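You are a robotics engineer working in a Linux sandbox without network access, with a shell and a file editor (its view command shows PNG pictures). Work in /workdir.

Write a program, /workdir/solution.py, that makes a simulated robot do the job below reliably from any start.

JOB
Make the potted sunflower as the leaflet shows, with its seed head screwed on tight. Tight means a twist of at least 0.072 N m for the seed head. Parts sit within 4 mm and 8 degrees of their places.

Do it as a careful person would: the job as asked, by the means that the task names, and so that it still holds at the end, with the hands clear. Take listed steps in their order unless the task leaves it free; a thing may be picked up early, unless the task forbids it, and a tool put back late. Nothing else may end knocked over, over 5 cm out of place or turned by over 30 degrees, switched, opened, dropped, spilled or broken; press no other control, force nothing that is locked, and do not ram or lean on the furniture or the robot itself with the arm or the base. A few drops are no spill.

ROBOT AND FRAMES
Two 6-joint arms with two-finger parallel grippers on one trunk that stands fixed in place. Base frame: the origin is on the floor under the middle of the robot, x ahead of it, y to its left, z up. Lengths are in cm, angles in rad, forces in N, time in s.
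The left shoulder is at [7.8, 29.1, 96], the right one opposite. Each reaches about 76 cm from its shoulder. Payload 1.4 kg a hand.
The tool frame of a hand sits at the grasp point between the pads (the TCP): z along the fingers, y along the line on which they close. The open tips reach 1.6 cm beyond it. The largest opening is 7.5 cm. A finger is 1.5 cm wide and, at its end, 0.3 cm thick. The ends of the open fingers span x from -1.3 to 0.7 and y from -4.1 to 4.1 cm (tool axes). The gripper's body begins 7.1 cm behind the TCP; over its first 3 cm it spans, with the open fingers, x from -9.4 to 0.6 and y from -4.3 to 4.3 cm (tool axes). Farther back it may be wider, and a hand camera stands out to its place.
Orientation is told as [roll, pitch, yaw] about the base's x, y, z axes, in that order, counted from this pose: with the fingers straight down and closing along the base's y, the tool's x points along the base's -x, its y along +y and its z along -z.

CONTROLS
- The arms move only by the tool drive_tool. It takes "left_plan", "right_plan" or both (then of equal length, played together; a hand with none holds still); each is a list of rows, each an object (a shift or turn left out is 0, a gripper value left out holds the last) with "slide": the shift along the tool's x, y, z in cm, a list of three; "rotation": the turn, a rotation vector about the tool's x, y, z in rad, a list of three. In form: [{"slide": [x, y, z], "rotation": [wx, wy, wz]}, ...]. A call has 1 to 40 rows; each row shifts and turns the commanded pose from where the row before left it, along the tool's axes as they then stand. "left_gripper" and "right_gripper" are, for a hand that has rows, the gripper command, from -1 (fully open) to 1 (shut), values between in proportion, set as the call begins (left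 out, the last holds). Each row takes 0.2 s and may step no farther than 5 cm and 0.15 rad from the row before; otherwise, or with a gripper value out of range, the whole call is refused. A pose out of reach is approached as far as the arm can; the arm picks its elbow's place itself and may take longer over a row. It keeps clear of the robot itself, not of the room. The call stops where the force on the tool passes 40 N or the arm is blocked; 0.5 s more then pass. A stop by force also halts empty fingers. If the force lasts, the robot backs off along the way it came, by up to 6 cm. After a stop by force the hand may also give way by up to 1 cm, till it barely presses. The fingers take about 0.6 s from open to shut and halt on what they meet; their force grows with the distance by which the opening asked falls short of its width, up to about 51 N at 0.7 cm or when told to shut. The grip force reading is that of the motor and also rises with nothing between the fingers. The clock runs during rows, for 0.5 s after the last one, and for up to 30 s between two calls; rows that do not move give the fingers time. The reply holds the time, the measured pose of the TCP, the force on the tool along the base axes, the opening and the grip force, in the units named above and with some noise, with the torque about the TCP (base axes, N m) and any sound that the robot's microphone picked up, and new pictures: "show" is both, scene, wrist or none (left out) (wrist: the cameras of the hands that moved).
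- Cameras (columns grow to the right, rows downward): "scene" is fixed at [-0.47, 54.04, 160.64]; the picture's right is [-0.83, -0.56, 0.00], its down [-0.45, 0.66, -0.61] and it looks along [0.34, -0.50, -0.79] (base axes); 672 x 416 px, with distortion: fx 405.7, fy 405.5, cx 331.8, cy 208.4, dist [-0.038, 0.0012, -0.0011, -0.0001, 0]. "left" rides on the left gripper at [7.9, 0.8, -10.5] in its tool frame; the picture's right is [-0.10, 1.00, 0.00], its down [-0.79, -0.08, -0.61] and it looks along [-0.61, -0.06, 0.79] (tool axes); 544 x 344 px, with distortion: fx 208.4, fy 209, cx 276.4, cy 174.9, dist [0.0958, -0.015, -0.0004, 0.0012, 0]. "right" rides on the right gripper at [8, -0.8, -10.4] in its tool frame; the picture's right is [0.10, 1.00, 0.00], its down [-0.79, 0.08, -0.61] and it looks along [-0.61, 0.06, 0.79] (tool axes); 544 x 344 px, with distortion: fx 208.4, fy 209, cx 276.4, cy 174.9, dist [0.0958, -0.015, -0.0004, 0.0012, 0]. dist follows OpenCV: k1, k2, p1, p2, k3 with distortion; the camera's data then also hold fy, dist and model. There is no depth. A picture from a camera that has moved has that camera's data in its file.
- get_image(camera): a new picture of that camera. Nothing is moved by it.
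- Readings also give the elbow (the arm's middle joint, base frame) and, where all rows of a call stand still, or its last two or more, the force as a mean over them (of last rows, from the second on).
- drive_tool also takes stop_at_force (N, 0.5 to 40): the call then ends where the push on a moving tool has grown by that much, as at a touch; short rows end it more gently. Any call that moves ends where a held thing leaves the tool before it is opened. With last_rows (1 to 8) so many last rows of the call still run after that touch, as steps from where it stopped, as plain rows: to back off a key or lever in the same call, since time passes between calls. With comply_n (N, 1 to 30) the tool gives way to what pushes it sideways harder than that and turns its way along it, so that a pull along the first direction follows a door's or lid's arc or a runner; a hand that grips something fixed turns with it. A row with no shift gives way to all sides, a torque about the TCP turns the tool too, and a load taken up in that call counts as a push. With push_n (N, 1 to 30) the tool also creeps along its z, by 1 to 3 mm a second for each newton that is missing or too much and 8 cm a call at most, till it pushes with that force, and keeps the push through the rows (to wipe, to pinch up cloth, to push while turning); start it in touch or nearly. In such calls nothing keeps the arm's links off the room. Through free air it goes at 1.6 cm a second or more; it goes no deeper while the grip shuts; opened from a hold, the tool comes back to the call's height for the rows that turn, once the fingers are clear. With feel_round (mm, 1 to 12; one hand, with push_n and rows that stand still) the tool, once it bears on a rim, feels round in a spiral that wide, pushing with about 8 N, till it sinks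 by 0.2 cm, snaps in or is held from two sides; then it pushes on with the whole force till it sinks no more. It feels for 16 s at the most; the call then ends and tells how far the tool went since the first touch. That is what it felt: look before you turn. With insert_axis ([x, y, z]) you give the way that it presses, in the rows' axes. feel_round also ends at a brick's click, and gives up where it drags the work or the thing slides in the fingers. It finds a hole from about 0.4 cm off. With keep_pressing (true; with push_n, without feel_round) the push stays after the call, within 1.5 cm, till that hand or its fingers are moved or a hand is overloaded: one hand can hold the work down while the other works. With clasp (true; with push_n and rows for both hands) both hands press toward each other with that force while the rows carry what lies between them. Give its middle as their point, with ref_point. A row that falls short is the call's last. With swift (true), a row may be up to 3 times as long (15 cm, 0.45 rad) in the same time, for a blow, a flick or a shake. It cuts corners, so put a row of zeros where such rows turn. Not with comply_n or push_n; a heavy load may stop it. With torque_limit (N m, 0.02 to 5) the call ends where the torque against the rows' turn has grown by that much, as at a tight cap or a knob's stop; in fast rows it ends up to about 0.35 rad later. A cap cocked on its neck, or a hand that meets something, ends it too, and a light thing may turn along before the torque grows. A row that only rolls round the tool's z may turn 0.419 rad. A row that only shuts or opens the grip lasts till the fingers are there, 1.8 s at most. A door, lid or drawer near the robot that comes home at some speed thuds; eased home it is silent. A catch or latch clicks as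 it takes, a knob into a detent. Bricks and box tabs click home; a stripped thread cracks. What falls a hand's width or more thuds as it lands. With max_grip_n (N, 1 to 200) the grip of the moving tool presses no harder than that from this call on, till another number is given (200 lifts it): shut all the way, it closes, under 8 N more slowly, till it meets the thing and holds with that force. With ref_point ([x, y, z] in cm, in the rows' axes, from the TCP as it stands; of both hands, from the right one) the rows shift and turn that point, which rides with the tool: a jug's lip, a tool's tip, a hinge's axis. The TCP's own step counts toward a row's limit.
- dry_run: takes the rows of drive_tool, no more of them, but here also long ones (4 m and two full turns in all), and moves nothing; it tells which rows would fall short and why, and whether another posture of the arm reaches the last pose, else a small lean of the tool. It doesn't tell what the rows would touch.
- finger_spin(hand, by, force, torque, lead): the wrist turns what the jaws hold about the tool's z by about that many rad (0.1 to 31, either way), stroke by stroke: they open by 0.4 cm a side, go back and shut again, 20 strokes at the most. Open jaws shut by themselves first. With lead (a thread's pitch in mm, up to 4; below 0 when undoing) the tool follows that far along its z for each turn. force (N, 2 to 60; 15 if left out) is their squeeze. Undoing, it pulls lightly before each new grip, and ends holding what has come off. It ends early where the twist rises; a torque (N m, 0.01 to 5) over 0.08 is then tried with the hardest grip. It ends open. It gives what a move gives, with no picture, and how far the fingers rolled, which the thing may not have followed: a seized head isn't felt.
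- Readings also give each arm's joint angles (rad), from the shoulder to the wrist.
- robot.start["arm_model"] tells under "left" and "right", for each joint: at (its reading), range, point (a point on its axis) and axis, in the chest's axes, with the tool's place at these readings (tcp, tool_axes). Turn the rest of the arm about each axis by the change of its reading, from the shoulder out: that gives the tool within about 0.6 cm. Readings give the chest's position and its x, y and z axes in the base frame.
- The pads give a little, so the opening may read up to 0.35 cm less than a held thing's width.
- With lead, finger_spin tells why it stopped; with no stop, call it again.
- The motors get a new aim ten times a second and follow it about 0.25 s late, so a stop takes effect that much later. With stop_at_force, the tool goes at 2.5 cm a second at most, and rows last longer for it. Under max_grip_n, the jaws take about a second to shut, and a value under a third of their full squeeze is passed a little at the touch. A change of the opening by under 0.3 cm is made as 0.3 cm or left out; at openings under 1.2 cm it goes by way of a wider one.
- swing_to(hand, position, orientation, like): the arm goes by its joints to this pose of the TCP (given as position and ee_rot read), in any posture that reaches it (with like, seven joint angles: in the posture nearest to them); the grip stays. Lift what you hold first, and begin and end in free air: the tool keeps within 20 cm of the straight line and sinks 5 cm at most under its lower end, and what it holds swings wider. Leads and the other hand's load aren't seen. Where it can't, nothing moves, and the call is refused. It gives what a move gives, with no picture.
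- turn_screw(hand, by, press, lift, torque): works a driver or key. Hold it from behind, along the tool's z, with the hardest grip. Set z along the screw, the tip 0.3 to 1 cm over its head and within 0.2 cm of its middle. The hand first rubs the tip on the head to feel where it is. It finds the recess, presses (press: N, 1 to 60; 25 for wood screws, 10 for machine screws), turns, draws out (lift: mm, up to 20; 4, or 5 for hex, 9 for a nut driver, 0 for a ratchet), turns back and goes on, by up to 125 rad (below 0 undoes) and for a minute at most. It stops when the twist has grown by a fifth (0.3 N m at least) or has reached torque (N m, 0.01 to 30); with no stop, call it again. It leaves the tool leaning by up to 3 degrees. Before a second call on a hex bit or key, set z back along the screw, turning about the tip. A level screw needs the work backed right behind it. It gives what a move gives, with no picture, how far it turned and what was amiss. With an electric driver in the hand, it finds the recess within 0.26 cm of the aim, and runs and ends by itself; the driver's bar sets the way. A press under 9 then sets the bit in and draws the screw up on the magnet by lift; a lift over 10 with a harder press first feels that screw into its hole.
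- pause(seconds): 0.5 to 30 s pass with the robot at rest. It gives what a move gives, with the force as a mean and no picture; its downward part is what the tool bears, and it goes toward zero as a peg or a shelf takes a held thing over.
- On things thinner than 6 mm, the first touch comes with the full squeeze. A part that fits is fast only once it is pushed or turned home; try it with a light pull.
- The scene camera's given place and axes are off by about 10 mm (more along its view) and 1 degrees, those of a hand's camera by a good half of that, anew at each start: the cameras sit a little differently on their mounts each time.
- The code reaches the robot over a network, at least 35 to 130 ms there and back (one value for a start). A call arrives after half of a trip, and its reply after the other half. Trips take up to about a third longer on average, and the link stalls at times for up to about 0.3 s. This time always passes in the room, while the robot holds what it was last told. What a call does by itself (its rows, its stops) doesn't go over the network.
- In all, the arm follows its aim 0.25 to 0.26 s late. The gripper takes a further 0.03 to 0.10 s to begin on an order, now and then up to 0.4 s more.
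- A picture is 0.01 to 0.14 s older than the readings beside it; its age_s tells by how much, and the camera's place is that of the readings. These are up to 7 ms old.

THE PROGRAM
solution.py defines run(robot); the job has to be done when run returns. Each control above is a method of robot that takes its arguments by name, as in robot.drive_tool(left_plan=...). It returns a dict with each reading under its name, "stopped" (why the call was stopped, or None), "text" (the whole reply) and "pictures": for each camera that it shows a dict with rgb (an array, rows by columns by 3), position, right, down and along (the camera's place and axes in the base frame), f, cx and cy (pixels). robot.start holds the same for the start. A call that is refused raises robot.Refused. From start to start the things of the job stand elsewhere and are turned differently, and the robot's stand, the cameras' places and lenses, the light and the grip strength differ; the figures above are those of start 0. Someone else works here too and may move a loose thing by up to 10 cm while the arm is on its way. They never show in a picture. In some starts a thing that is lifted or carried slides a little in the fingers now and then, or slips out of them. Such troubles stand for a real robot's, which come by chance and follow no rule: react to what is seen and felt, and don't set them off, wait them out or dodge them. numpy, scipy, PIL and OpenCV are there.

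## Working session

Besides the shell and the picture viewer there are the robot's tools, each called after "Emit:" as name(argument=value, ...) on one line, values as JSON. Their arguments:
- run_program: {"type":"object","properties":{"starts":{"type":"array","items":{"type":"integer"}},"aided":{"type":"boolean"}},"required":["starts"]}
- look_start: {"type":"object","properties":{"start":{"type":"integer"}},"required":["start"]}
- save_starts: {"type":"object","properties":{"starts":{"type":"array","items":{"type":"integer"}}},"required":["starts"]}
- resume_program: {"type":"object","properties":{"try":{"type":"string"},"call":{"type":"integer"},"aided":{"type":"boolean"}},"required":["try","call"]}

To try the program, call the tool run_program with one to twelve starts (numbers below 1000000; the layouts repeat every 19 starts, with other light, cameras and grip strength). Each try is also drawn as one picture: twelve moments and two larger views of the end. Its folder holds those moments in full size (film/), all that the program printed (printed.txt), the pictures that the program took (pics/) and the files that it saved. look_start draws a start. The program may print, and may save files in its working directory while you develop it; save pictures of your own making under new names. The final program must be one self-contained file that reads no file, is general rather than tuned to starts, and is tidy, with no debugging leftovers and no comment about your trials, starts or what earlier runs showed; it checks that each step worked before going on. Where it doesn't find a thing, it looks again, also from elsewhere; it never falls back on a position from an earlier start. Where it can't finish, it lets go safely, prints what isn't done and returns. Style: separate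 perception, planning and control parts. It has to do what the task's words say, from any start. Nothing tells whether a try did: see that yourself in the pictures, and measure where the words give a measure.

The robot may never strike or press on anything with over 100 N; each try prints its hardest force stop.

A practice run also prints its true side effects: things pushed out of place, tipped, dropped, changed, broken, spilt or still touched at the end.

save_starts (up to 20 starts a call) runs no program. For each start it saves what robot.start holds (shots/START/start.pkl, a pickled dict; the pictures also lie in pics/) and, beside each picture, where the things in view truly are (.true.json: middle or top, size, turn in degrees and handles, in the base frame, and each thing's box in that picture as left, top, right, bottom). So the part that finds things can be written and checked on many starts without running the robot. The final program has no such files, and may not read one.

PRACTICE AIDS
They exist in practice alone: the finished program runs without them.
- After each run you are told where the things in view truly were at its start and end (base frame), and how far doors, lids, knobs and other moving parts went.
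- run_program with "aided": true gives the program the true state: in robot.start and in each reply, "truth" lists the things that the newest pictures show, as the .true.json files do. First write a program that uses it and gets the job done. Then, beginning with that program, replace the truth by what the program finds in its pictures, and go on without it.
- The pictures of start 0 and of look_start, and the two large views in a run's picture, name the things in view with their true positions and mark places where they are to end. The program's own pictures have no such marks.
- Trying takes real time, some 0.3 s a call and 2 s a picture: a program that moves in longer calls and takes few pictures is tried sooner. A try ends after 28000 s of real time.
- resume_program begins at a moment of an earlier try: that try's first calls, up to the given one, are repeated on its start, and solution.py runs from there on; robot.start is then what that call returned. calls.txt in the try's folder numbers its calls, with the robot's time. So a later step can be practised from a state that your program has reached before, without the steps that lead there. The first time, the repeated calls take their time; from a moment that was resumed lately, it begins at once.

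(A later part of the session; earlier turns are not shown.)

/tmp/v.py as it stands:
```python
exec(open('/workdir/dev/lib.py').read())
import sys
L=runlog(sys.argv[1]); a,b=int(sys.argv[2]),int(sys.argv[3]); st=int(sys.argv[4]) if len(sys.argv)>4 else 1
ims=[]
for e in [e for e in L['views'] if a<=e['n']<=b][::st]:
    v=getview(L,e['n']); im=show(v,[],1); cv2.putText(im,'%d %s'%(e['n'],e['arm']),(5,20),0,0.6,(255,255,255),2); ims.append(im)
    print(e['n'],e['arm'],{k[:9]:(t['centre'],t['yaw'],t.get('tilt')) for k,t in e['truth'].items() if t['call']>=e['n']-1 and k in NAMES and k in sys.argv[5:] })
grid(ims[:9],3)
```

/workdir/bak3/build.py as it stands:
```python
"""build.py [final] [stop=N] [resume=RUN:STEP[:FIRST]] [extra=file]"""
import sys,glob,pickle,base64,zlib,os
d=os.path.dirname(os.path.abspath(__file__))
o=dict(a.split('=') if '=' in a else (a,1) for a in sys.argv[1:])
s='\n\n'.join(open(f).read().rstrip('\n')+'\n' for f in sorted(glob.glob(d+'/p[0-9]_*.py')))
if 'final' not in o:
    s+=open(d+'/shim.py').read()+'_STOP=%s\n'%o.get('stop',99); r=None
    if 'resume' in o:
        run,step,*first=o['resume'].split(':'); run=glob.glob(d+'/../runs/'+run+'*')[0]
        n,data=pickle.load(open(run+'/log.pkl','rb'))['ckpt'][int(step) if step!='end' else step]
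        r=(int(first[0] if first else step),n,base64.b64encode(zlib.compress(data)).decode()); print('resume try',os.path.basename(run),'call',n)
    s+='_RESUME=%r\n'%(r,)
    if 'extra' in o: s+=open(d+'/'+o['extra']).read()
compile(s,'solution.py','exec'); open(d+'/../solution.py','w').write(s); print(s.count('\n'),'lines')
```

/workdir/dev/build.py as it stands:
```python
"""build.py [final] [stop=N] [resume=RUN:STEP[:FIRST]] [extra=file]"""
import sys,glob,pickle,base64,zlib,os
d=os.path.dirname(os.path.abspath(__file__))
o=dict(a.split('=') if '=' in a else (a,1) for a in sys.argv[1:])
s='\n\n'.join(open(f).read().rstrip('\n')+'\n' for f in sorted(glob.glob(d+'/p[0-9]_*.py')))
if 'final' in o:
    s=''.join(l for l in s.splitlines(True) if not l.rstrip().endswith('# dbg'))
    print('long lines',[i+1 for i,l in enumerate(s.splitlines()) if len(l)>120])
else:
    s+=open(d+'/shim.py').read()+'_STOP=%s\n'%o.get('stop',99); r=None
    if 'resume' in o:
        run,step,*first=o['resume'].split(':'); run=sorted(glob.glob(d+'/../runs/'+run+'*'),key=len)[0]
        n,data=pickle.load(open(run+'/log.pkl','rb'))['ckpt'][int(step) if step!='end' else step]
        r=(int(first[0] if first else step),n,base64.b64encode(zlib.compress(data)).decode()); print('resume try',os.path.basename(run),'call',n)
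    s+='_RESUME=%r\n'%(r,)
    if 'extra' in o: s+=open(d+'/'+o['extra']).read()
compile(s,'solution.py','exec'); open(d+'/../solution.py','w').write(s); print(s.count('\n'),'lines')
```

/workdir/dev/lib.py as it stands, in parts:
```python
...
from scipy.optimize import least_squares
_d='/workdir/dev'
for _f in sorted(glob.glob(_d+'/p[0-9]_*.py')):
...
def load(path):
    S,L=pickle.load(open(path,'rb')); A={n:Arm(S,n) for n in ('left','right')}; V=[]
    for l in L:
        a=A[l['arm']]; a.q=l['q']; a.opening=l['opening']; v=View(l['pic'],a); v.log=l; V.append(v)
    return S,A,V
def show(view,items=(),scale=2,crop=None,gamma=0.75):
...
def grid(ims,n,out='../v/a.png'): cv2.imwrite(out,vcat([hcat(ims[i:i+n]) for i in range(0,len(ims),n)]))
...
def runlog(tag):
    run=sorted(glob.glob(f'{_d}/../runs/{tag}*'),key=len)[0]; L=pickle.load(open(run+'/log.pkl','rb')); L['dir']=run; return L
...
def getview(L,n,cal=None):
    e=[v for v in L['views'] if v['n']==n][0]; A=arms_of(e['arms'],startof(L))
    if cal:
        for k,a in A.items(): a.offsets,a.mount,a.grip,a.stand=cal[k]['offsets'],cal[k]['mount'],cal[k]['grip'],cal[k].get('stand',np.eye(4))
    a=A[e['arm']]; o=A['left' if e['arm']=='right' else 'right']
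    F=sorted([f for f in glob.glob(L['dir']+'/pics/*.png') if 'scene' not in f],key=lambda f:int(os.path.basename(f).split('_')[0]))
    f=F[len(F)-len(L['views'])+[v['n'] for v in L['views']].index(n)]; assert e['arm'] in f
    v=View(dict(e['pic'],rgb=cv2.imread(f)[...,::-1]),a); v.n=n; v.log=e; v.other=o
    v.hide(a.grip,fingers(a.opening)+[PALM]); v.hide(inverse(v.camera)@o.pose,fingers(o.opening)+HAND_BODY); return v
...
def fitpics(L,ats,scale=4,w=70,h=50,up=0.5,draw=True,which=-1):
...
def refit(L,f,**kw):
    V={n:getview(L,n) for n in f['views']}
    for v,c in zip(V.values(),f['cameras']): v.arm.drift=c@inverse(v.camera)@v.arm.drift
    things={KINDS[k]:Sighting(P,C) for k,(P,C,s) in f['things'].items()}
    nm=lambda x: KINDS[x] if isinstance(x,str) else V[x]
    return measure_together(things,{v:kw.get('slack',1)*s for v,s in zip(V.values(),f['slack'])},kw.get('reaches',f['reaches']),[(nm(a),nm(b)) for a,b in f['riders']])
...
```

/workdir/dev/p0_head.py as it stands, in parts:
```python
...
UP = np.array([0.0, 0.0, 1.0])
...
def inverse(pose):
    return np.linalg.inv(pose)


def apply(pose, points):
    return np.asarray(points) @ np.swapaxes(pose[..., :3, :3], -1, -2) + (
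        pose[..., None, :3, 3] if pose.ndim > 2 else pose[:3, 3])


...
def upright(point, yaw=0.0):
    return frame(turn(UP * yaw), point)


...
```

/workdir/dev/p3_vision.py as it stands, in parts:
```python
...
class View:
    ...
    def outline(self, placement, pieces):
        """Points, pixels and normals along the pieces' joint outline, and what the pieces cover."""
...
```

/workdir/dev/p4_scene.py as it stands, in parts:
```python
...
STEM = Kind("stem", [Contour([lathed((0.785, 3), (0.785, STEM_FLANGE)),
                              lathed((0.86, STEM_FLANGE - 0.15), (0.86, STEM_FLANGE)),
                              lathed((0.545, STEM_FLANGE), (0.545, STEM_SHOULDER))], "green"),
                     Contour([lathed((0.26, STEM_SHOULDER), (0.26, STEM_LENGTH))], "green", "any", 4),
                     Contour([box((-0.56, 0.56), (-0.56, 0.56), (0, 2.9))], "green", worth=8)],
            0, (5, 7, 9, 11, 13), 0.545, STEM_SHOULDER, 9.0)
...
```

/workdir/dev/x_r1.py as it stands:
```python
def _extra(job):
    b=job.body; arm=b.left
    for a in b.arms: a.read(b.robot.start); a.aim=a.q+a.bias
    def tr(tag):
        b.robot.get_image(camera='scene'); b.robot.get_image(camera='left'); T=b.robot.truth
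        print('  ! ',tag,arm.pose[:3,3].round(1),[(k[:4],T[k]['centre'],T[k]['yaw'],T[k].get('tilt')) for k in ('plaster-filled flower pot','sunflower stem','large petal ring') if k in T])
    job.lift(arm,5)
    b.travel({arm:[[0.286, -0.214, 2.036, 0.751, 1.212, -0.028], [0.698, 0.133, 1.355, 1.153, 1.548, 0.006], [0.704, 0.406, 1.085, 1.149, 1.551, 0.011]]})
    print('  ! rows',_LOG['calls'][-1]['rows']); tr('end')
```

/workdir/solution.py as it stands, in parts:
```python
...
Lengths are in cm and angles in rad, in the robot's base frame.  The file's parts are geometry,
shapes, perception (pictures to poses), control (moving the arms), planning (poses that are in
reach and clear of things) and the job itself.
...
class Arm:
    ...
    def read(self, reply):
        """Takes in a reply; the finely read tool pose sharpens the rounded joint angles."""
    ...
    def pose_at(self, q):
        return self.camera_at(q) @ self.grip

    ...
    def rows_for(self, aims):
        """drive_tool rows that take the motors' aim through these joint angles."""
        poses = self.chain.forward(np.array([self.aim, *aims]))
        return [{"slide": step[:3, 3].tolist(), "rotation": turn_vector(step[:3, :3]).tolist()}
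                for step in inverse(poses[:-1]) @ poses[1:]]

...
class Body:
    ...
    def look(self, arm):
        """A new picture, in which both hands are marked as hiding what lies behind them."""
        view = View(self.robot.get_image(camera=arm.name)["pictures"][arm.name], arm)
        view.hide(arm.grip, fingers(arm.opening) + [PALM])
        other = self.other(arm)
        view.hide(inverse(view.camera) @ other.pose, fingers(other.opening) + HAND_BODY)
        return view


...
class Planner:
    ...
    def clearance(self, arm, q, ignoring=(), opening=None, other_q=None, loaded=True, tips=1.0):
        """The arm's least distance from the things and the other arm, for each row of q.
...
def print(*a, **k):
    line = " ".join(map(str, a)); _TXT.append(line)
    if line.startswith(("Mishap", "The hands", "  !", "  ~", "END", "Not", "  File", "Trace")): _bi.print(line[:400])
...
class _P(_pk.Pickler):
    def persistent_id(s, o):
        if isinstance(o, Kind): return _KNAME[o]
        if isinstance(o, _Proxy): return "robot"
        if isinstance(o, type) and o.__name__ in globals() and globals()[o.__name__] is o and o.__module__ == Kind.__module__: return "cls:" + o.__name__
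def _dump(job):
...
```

Emit:
resume_program(try="033_start57", call=293, aided=true)

```text
start 57: the program ran to its end; ended at 537 s after 4 calls; force stops 0; side effects: sun outer is still touched; picture: runs/036_start57/film.png
truly, at the start (base frame, cm): plaster-filled flower pot middle [53.8, 5.6, 79.4], turned 78.0 degrees; sunflower stem middle [49.2, -27.7, 85.6], turned -81.0 degrees; leaf pair middle [41.5, -31.4, 76.9], turned -75.0 degrees; calyx middle [46.3, 27.9, 76.4], turned -73.0 degrees; large petal ring middle [33.9, 37.7, 76.6], turned 8.0 degrees; small petal ring middle [42.6, -14.9, 76.6], turned 26.0 degrees; seed head middle [33.6, 19.9, 76.7], turned 76.0 degrees; petal board middle [40.9, 30.8, 75.7], turned -92.0 degrees; stem board middle [43.3, -19.5, 76.7], turned -81.0 degrees; glue gun plug middle [30.8, -50.0, 60.0], turned -90.0 degrees
truly, at the end (base frame, cm): plaster-filled flower pot middle [39.6, 1.5, 79.4], turned 80.0 degrees; sunflower stem middle [39.6, 1.5, 90.4], turned -9.0 degrees; leaf pair middle [39.6, 1.5, 90.2], turned -30.0 degrees; calyx middle [39.6, 1.5, 95.7], turned 82.0 degrees; large petal ring middle [39.0, 0.6, 104.3], turned -55.0 degrees; small petal ring middle [42.7, -14.8, 76.6], turned 28.0 degrees; seed head middle [33.5, 20.1, 76.7], turned 75.0 degrees; stem board middle [43.3, -19.5, 76.7], turned -81.0 degrees; sunflower leaflet middle [74.4, 5.7, 87.0], turned -89.0 degrees; petal board middle [40.8, 31.0, 75.7], turned -92.0 degrees
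  ! rows 22
  !  end [ 38.7   0.8 106.1] [('plas', [39.6, 1.5, 79.4], 80.0, 0), ('sunf', [39.6, 1.5, 90.4], -9.0, 0), ('larg', [39.0, 0.6, 104.3], -55.0, 8)]
END [] []
```

```bash
cd /workdir/dev; cat > replay.py <<'E'
"""replay(tag, upto, src=None): runs a try's own program offline on its logged replies; gives (globals, job, sent)"""
import pickle,glob,os,cv2,numpy as np
class Stop(BaseException): pass
def replay(tag,upto,src=None):
    run=sorted(glob.glob(f'/workdir/runs/{tag}*'),key=len)[0]; L=pickle.load(open(run+'/log.pkl','rb'))
    F=sorted([f for f in glob.glob(run+'/pics/*.png') if 'scene' not in f],key=lambda f:int(os.path.basename(f).split('_')[0]))
    F=dict(zip([v['n'] for v in L['views']],F[len(F)-len(L['views']):])); V={v['n']:v for v in L['views']}; sent={}
    class R:
        start=L['start']; n=0
        class Refused(Exception): pass
        def call(s,name,k):
            c=L['calls'][s.n]; s.n+=1; sent[s.n]=k
            assert c['name']==name,(s.n,name,c['name'])
            if s.n>upto: raise Stop
            r=dict(c['reply'])
            if name=='get_image': r['pictures']={k['camera']:dict(V[s.n]['pic'],rgb=cv2.imread(F[s.n])[...,::-1])}
            return r
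        def drive_tool(s,**k): return s.call('drive_tool',k)
        def get_image(s,**k): return s.call('get_image',k)
    G={'__name__':'sol'}; import sys,types; m=types.ModuleType('sol'); sys.modules['sol']=m; G=m.__dict__
    exec(compile(open(src or run+'/solution.py').read(),'solution.py','exec'),G); G['_dump']=lambda job:b''
    os.chdir('/tmp')
    for hook in HOOKS: hook(G)
    try: G['run'](R())
    except Stop: pass
    return G,G['_JOB'][0],sent
HOOKS=[]
E
cat > /tmp/r2.py <<'E'
import sys; sys.path.insert(0,'/workdir/dev')
from replay import *
def hook(G):
    r=G['Planner'].route
    def route(s,arm,goal,ignoring=()):
        w=r(s,arm,goal,ignoring)
        if s.body.robot.n>=294:
            c=np.array([arm.q,*w]); print(s.body.robot.n,arm.name,c.round(3).tolist(),[k.name for k in s.scene.seen])
            for a,z in zip(c,c[1:]):
                q=np.linspace(a,z,16); print(s.clearance(arm,q).round(1)); print(arm.pose_at(q)[::5,:3,3].round(1).tolist())
        return w
    G['Planner'].route=route
HOOKS.append(hook)
G,job,sent=replay('033_start57',295)
print(len(sent[295]['left_plan']))
E
time python3 /tmp/r2.py | tail -20
```

```text
  ! TEST DROP leaf pair 98 0.53 [ 42.17 -11.32  96.23]
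  ~ 99 heard: thud
Mishap: a part slipped out of the right hand.
  ! TEST DROP calyx 189 0.69 [ 37.07   6.85 101.96]
  ~ 190 heard: thud
Mishap: a part slipped out of the left hand.
  ! TEST DROP large petal ring 261 0.67 [ 38.38  10.95 100.06]
  ~ 262 heard: thud
Mishap: a part slipped out of the left hand.
294 left [[0.329, 0.285, 2.313, -0.04, 1.236, 0.01], [0.273, -0.209, 2.439, 0.347, 1.205, -0.039], [0.706, 0.151, 1.348, 1.17, 1.584, -0.003], [0.709, 0.428, 1.068, 1.173, 1.586, -0.0]] ['pot', 'small petal ring', 'seed head', 'stem', 'leaf pair', 'calyx']
[0.3 0.6 1.1 1.8 2.4 3.  3.5 3.5 3.5 3.7 3.9 4.3 4.7 5.2 5.6 6.1]
[[38.3, 13.2, 82.3], [36.3, 14.4, 85.5], [33.9, 15.7, 88.2], [31.2, 16.9, 90.3]]
[6.1 5.2 4.6 4.3 4.3 4.3 3.9 3.1 2.6 2.7 3.3 3.  2.8 3.1 3.8 4.7]
[[31.2, 16.9, 90.3], [33.9, 13.2, 95.9], [34.7, 9.4, 101.5], [33.7, 6.0, 106.8]]
[4.7 4.5 4.3 4.1 3.8 3.6 3.5 3.3 3.2 3.  2.7 2.5 2.2 2.1 1.8 1.6]
[[33.7, 6.0, 106.8], [35.5, 4.4, 106.4], [37.3, 2.9, 105.7], [39.0, 1.4, 104.8]]
295 right [[-0.141, -0.333, 1.915, 1.24, 1.573, 0.003], [0.592, -0.181, 2.003, 0.624, 0.952, -0.503]] ['pot', 'small petal ring', 'seed head', 'stem', 'leaf pair', 'calyx']
[16.9 17.4 17.9 18.3 17.6 15.9 14.3 12.7 11.3  9.8  8.   6.5  5.2  4.6  3.8  3. ]
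[[26.8, -33.4, 103.0], [31.1, -24.5, 102.5], [31.8, -14.2, 102.6], [28.5, -3.8, 103.2]]
23
real	0m30.024s
user	0m31.578s
sys	0m0.274s
```

```bash
cd /workdir/dev; cat >> /tmp/r2.py <<'E'
open('/workdir/dev/x_r1.py','w').write('''
_SENT=%r
def _extra(job):
    b=job.body
    def tr(tag):
        b.robot.get_image(camera='scene'); b.robot.get_image(camera='left'); T=b.robot.truth
        print('  ! ',tag,[(k[:4],T[k]['centre'],T[k]['yaw'],T[k].get('tilt')) for k in ('plaster-filled flower pot','sunflower stem','large petal ring') if k in T])
    for n,k in _SENT.items():
        r=b.robot.drive_tool(**k); print('  ! ',n,r['left_position'],r['right_position'],r['clock'])
        if n>294: tr(n)
'''%{n:sent[n] for n in (294,295,296)})
E
python3 /tmp/r2.py >/dev/null; python3 build.py resume=033_start57:4:99 extra=x_r1.py
```

```text
resume try 033_start57 call 246
2208 lines
```

Emit:
resume_program(try="033_start57", call=293, aided=true)

```text
start 57: the program ran to its end; ended at 543 s after 7 calls; force stops 0; side effects: sun outer is still touched; picture: runs/037_start57/film.png
truly, at the start (base frame, cm): plaster-filled flower pot middle [53.8, 5.6, 79.4], turned 78.0 degrees; sunflower stem middle [49.2, -27.7, 85.6], turned -81.0 degrees; leaf pair middle [41.5, -31.4, 76.9], turned -75.0 degrees; calyx middle [46.3, 27.9, 76.4], turned -73.0 degrees; large petal ring middle [33.9, 37.7, 76.6], turned 8.0 degrees; small petal ring middle [42.6, -14.9, 76.6], turned 26.0 degrees; seed head middle [33.6, 19.9, 76.7], turned 76.0 degrees; petal board middle [40.9, 30.8, 75.7], turned -92.0 degrees; stem board middle [43.3, -19.5, 76.7], turned -81.0 degrees; glue gun plug middle [30.8, -50.0, 60.0], turned -90.0 degrees
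truly, at the end (base frame, cm): plaster-filled flower pot middle [36.9, 3.8, 79.4], turned 108.0 degrees; sunflower stem middle [36.4, 2.2, 91.9], turned 18.0 degrees; leaf pair middle [36.4, 2.2, 91.7], turned -1.0 degrees; calyx middle [36.1, 1.3, 97.1], turned 102.0 degrees; large petal ring middle [38.8, 0.6, 103.8], turned -74.0 degrees; small petal ring middle [42.7, -14.8, 76.6], turned 28.0 degrees; seed head middle [33.5, 20.1, 76.7], turned 75.0 degrees; stem board middle [43.3, -19.5, 76.7], turned -81.0 degrees; sunflower leaflet middle [74.4, 5.7, 87.0], turned -89.0 degrees; petal board middle [40.9, 31.0, 75.7], turned -92.0 degrees
  !  294 [38.54, 13.0, 81.75] [27.12, -33.06, 102.5] 531.6
  !  295 [39.07, 0.85, 105.15] [27.09, -33.08, 102.48] 536.8
  !  295 [('plas', [36.9, 3.8, 79.4], 108.0, 0), ('sunf', [36.4, 2.2, 91.9], 18.0, 10), ('larg', [38.8, 0.6, 103.7], -74.0, 48)]
  !  296 [39.09, 0.84, 105.19] [30.25, -5.35, 101.36] 543.0
  !  296 [('plas', [36.9, 3.8, 79.4], 108.0, 0), ('sunf', [36.4, 2.2, 91.9], 18.0, 10), ('larg', [38.8, 0.6, 103.8], -74.0, 48)]
END [] []
```

```bash
cd /workdir/dev; python3 - <<'E'
s=open('x_r1.py').read()
s=s[:s.index('    for n,k in _SENT')]+'''    b.robot.drive_tool(**_SENT[294]); tr(294)
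    rows=_SENT[295]['left_plan']
    for i in range(0,23,3):
        r=b.robot.drive_tool(left_plan=rows[i:i+3]); print('  ! ',i,r['left_position'],r['left_ee_rot'],r['left_joint angles']); tr(i)
'''
open('x_r1.py','w').write(s)
E
python3 build.py resume=033_start57:4:99 extra=x_r1.py
```

```text
resume try 033_start57 call 246
2209 lines
```

Emit:
resume_program(try="033_start57", call=293, aided=true)

```text
start 57: the program ran to its end; ended at 543 s after 27 calls; force stops 0; side effects: sun leaves on the floor; sun outer is still touched; picture: runs/038_start57/film.png
truly, at the start (base frame, cm): plaster-filled flower pot middle [53.8, 5.6, 79.4], turned 78.0 degrees; sunflower stem middle [49.2, -27.7, 85.6], turned -81.0 degrees; leaf pair middle [41.5, -31.4, 76.9], turned -75.0 degrees; calyx middle [46.3, 27.9, 76.4], turned -73.0 degrees; large petal ring middle [33.9, 37.7, 76.6], turned 8.0 degrees; small petal ring middle [42.6, -14.9, 76.6], turned 26.0 degrees; seed head middle [33.6, 19.9, 76.7], turned 76.0 degrees; petal board middle [40.9, 30.8, 75.7], turned -92.0 degrees; stem board middle [43.3, -19.5, 76.7], turned -81.0 degrees; glue gun plug middle [30.8, -50.0, 60.0], turned -90.0 degrees
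truly, at the end (base frame, cm): plaster-filled flower pot middle [37.5, 2.9, 79.4], turned 105.0 degrees; sunflower stem middle [22.0, 2.5, 5.5], turned 48.0 degrees; leaf pair middle [23.9, 0.7, 5.6], turned -135.0 degrees; calyx middle [19.7, -0.2, 5.2], turned 34.0 degrees; large petal ring middle [39.0, 0.6, 103.8], turned -73.0 degrees; small petal ring middle [42.7, -14.8, 76.6], turned 28.0 degrees; seed head middle [33.5, 20.0, 76.7], turned 75.0 degrees; stem board middle [43.3, -19.5, 76.7], turned -81.0 degrees; sunflower leaflet middle [74.4, 5.7, 87.0], turned -89.0 degrees; petal board middle [40.9, 31.0, 75.7], turned -92.0 degrees
  !  294 [('plas', [39.2, 1.7, 79.4], 83.0, 0), ('sunf', [39.2, 1.7, 90.4], -6.0, 0), ('larg', [38.4, 12.7, 80.6], -48.0, 15)]
  !  0 [37.95, 13.79, 82.76] [-0.339, -0.583, -0.307] [0.316, 0.227, 0.0, 2.339, -0.009, 1.236, 0.009]
  !  0 [('plas', [38.7, 2.1, 79.4], 92.0, 0), ('sunf', [38.7, 2.1, 90.4], 2.0, 0), ('larg', [37.7, 13.4, 81.6], -56.0, 25)]
  !  3 [36.24, 14.51, 86.99] [-0.361, -0.62, -0.306] [0.298, 0.033, 0.0, 2.374, 0.119, 1.204, -0.007]
  !  3 [('plas', [37.5, 2.9, 79.4], 105.0, 0), ('sunf', [37.5, 3.1, 90.4], 15.0, 1), ('larg', [35.9, 14.0, 85.9], -68.0, 38)]
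  !  6 [32.71, 15.56, 91.51] [-0.368, -0.627, -0.318] [0.293, -0.208, 0.0, 2.389, 0.342, 1.189, -0.023]
  !  6 [('plas', [37.5, 2.9, 79.4], 105.0, 0), ('sunf', [37.5, 2.9, 90.4], 15.0, 0), ('larg', [32.2, 15.3, 90.2], -69.0, 38)]
  !  9 [35.49, 10.64, 98.67] [-0.234, -0.604, -0.482] [0.469, -0.07, 0.0, 1.951, 0.658, 1.33, -0.01]
  !  9 [('plas', [37.5, 2.9, 79.4], 105.0, 0), ('sunf', [37.5, 2.9, 90.4], 15.0, 0), ('larg', [34.8, 10.7, 97.0], -72.0, 42)]
  !  12 [35.06, 6.15, 105.41] [-0.084, -0.553, -0.647] [0.651, 0.082, 0.0, 1.497, 1.009, 1.487, 0.002]
  !  12 [('plas', [37.5, 2.9, 79.4], 105.0, 0), ('sunf', [34.0, -4.2, 83.7], -11.0, 111), ('larg', [34.5, 6.2, 103.9], -73.0, 46)]
  ~ 265 heard: thud, thud
  !  15 [36.42, 3.37, 106.12] [-0.025, -0.501, -0.7] [0.71, 0.258, 0.0, 1.239, 1.143, 1.552, 0.009]
  !  15 [('plas', [37.5, 2.9, 79.4], 105.0, 0), ('sunf', [22.0, 2.5, 5.5], 48.0, 89), ('larg', [36.1, 3.2, 104.8], -74.0, 48)]
  !  18 [38.66, 1.38, 105.35] [-0.025, -0.501, -0.7] [0.712, 0.38, 0.0, 1.108, 1.152, 1.553, 0.01]
  !  18 [('plas', [37.5, 2.9, 79.4], 105.0, 0), ('sunf', [22.0, 2.5, 5.5], 48.0, 89), ('larg', [38.5, 1.1, 104.0], -73.0, 48)]
  !  21 [39.23, 0.83, 105.21] [-0.024, -0.506, -0.698] [0.712, 0.41, 0.0, 1.072, 1.154, 1.555, 0.014]
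  !  21 [('plas', [37.5, 2.9, 79.4], 105.0, 0), ('sunf', [22.0, 2.5, 5.5], 48.0, 89), ('larg', [39.0, 0.6, 103.8], -73.0, 48)]
END [] []
```

```bash
cd /workdir/dev; grep -n "SQUEEZE" ../runs/024_start5/solution.py ../runs/025_start3/solution.py | head; sed -n 46,75p ../runs/033_start63/out.txt | cut -c1-160; python3 /tmp/v.py 033_start63 125 184 2 "sunflower stem" "plaster-filled flower pot"
```

```text
../runs/024_start5/solution.py:1211:SQUEEZE, TURNING_SQUEEZE = 25.0, 7.0  # N
../runs/024_start5/solution.py:1319:        body.set_opening({arm: 0.0}, SQUEEZE)
../runs/024_start5/solution.py:1649:            body.set_opening({arm: 0.0}, TURNING_SQUEEZE)
../runs/025_start3/solution.py:1352:SQUEEZE = 25.0  # N
../runs/025_start3/solution.py:1505:        body.set_opening({arm: 0.0}, SQUEEZE)
../runs/025_start3/solution.py:1588:TURNING_SQUEEZE = 7.0   # N
../runs/025_start3/solution.py:1872:            body.set_opening({arm: 0.0}, TURNING_SQUEEZE)
  corner [0.89 0.15 5.63] 1.58
  wide 165 0.37 0.25
Mishap: the plant, or what is held, is not where it should be.
search pot [([47.5, 0.9, 74.9], 0.01, 0.97), ([52.1, -1.5, 75.0], 0.0, 0.05)]
  wide 182 0.17 0.16
Mishap: the plant, or what is held, is not where it should be.
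search pot [([41.4, 6.3, 74.9], 0.01, 0.96), ([46.3, 2.8, 75.0], 0.0, 0.05)]
  wide 199 0.42 0.31
foot [np.float64(0.02), np.float64(0.01), np.float64(0.01), np.float64(0.01), np.float64(0.01), np.float64(0.01)] [np.float64(0.0), np.float64(0.25), np.float64
  wide 201 0.38 0.3
Mishap: the plant, or what is held, is not where it should be.
search pot [([41.4, 6.3, 74.9], 0.01, 0.97), ([46.6, 2.8, 75.0], 0.0, 0.05)]
  wide 218 0.38 0.38
Mishap: the plant, or what is held, is not where it should be.
Traceback (most recent call last):
  File "solution.py", line 2186, in run
    t = _time.process_time(); step()
                              ~~~~^^
  File "solution.py", line 2079, in persist
    raise Trouble(f"it kept going wrong with the {kind.name}")
<run_path>.Trouble: it kept going wrong with the stem

END <run_path>.Trouble: it kept going wrong with the stem ['olution.py", line 2186, in run', 'ion.py", line 2079, in persist']
125 right {'plaster-f': ([47.5, 1.5, 79.4], -90.0, 0), 'sunflower': ([55.6, -5.6, 75.8], -171.0, 93)}
130 right {'plaster-f': ([47.5, 1.5, 79.4], -90.0, 0), 'sunflower': ([55.6, -5.6, 75.8], -171.0, 93)}
143 right {'plaster-f': ([47.5, 1.5, 79.4], -90.0, 0), 'sunflower': ([48.1, -21.6, 76.9], -121.0, 97)}
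147 right {'plaster-f': ([47.5, 1.5, 79.4], -90.0, 0), 'sunflower': ([48.1, -21.6, 76.9], -121.0, 97)}
151 right {'plaster-f': ([47.5, 1.5, 79.4], -90.0, 0), 'sunflower': ([48.1, -21.6, 77.0], -121.0, 98)}
158 right {'plaster-f': ([47.5, 1.5, 79.4], -90.0, 0), 'sunflower': ([48.1, -21.5, 77.1], -125.0, 100)}
164 left {'plaster-f': ([47.5, 1.5, 79.4], -90.0, 0), 'sunflower': ([47.4, 1.6, 98.0], -44.0, 10)}
170 left {'plaster-f': ([47.5, 1.5, 79.4], -90.0, 0), 'sunflower': ([32.2, -33.7, 103.2], -81.0, 72)}
174 left {'plaster-f': ([47.5, 1.5, 79.4], -90.0, 0), 'sunflower': ([32.2, -33.7, 103.3], -81.0, 72)}
181 left {'plaster-f': ([45.2, 3.6, 79.5], -91.0, 0), 'sunflower': ([47.4, 1.8, 97.3], -45.0, 11)}
```

View /workdir/v/a.png

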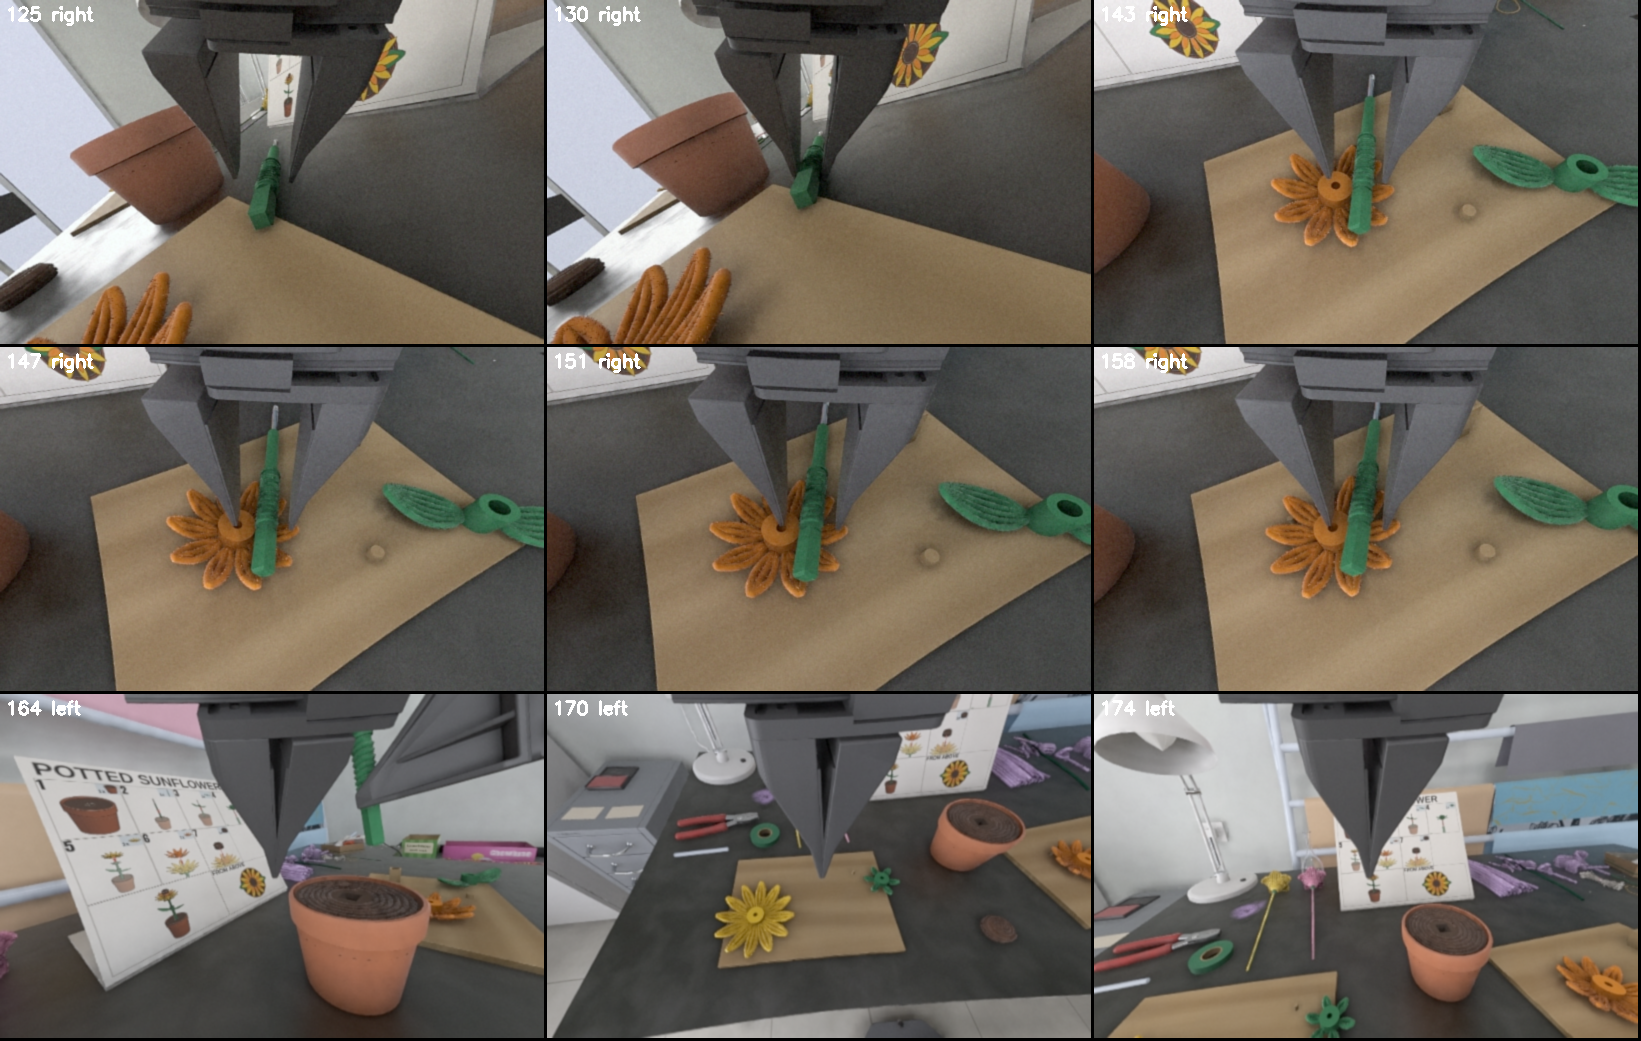

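```bash
cd /workdir/dev; cat > /tmp/r3.py <<'E'
exec(open('/workdir/dev/lib.py').read())
L=runlog('033_start63')
for at in (165,199):
    f=[f for f in L['fits'] if f['at']==at][-1]
    P,C,s=f['things']['STEM']; print(at,P[:3,3],P[:3,2],[v for v in L['views'] if v['n']==at][0]['truth']['sunflower stem'])
    for slid in (0,-1.2,1.2,-2.4,2.4,3.6):
        g=dict(f,things=dict(f['things'],STEM=(P@upright(slid*UP),C,0)))
        F,_=refit(L,g); h=F[STEM]; print(slid,apply(h.pose,9.8*UP),h.axis,round(h.support,2),[round(x.support,2) for x in F.values()])
ims=fitpics(L,[160,165],scale=2,w=130,h=130,up=7); grid(ims,3)
E
python3 /tmp/r3.py
```

```text
165 [47.305  0.788 85.446] [0.006 0.005 1.   ] {'name': 'sunflower stem', 'centre': [47.4, 1.6, 98.0], 'size': [1.7, 1.7, 19.6], 'yaw': -44.0, 'tilt': 10, 'foot_top_z': [88.1, 107.9], 'call': 165}
0 [46.99   1.123 95.104] [0.205 0.138 0.969] 0.25 [np.float64(0.91), np.float64(0.25)]
-1.2 [46.99   1.142 95.104] [0.208 0.134 0.969] 0.28 [np.float64(0.9), np.float64(0.28)]
1.2 [46.774  1.088 95.147] [0.169 0.131 0.977] 0.3 [np.float64(0.92), np.float64(0.3)]
-2.4 [47.044  1.152 95.119] [0.199 0.13  0.971] 0.27 [np.float64(0.92), np.float64(0.27)]
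2.4 [47.348  0.863 98.069] [0.178 0.041 0.983] 0.29 [np.float64(0.89), np.float64(0.29)]
3.6 [47.315  0.869 98.066] [0.178 0.039 0.983] 0.29 [np.float64(0.91), np.float64(0.29)]Traceback (most recent call last):
  File "/tmp/r3.py", line 5, in <module>
    P,C,s=f['things']['STEM']; print(at,P[:3,3],P[:3,2],[v for v in L['views'] if v['n']==at][0]['truth']['sunflower stem'])
          ~~~~~~~~~~~^^^^^^^^
KeyError: 'STEM'
```

View /workdir/v/a.png

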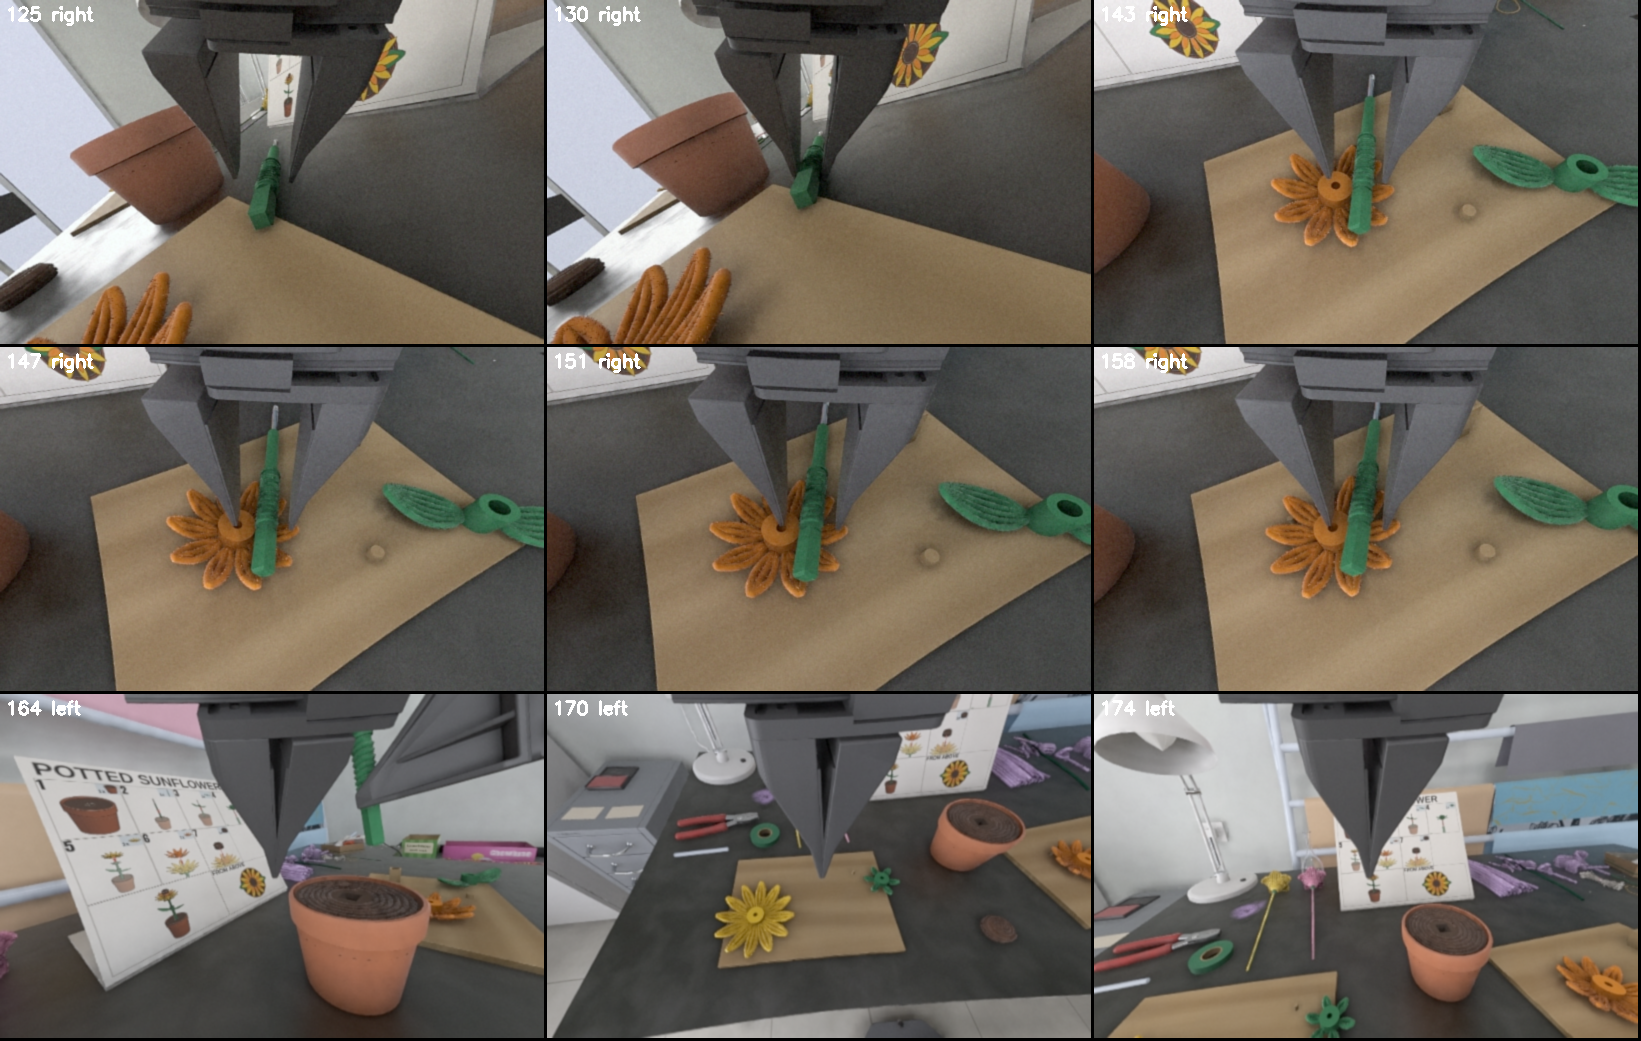

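```bash
cd /workdir/dev; cat > /tmp/r3.py <<'E'
exec(open('/workdir/dev/lib.py').read())
L=runlog('033_start63')
f=[f for f in L['fits'] if f['at']==165][-1]
P,C,s=f['things']['STEM']
g=dict(f,things=dict(f['things'],STEM=(P@upright(2.4*UP),C,0)))
F,cams=refit(L,g); print([(o.sum(),len(o)) for o in F[STEM].outlines])
ims=[]
for v,cam in cams.items():
    it=[(v.outline(inverse(cam)@F[STEM].pose,c.pieces)[1],(255,0,255)) for c in STEM.contours]
    ims.append(show(v,it,1.5))
ims+=fitpics(L,[158,160],scale=3,w=100,h=70,up=7)
grid(ims,2)
E
python3 /tmp/r3.py
```

```text
[(np.float64(5.0), 14), (np.float64(12.0), 44)]
```

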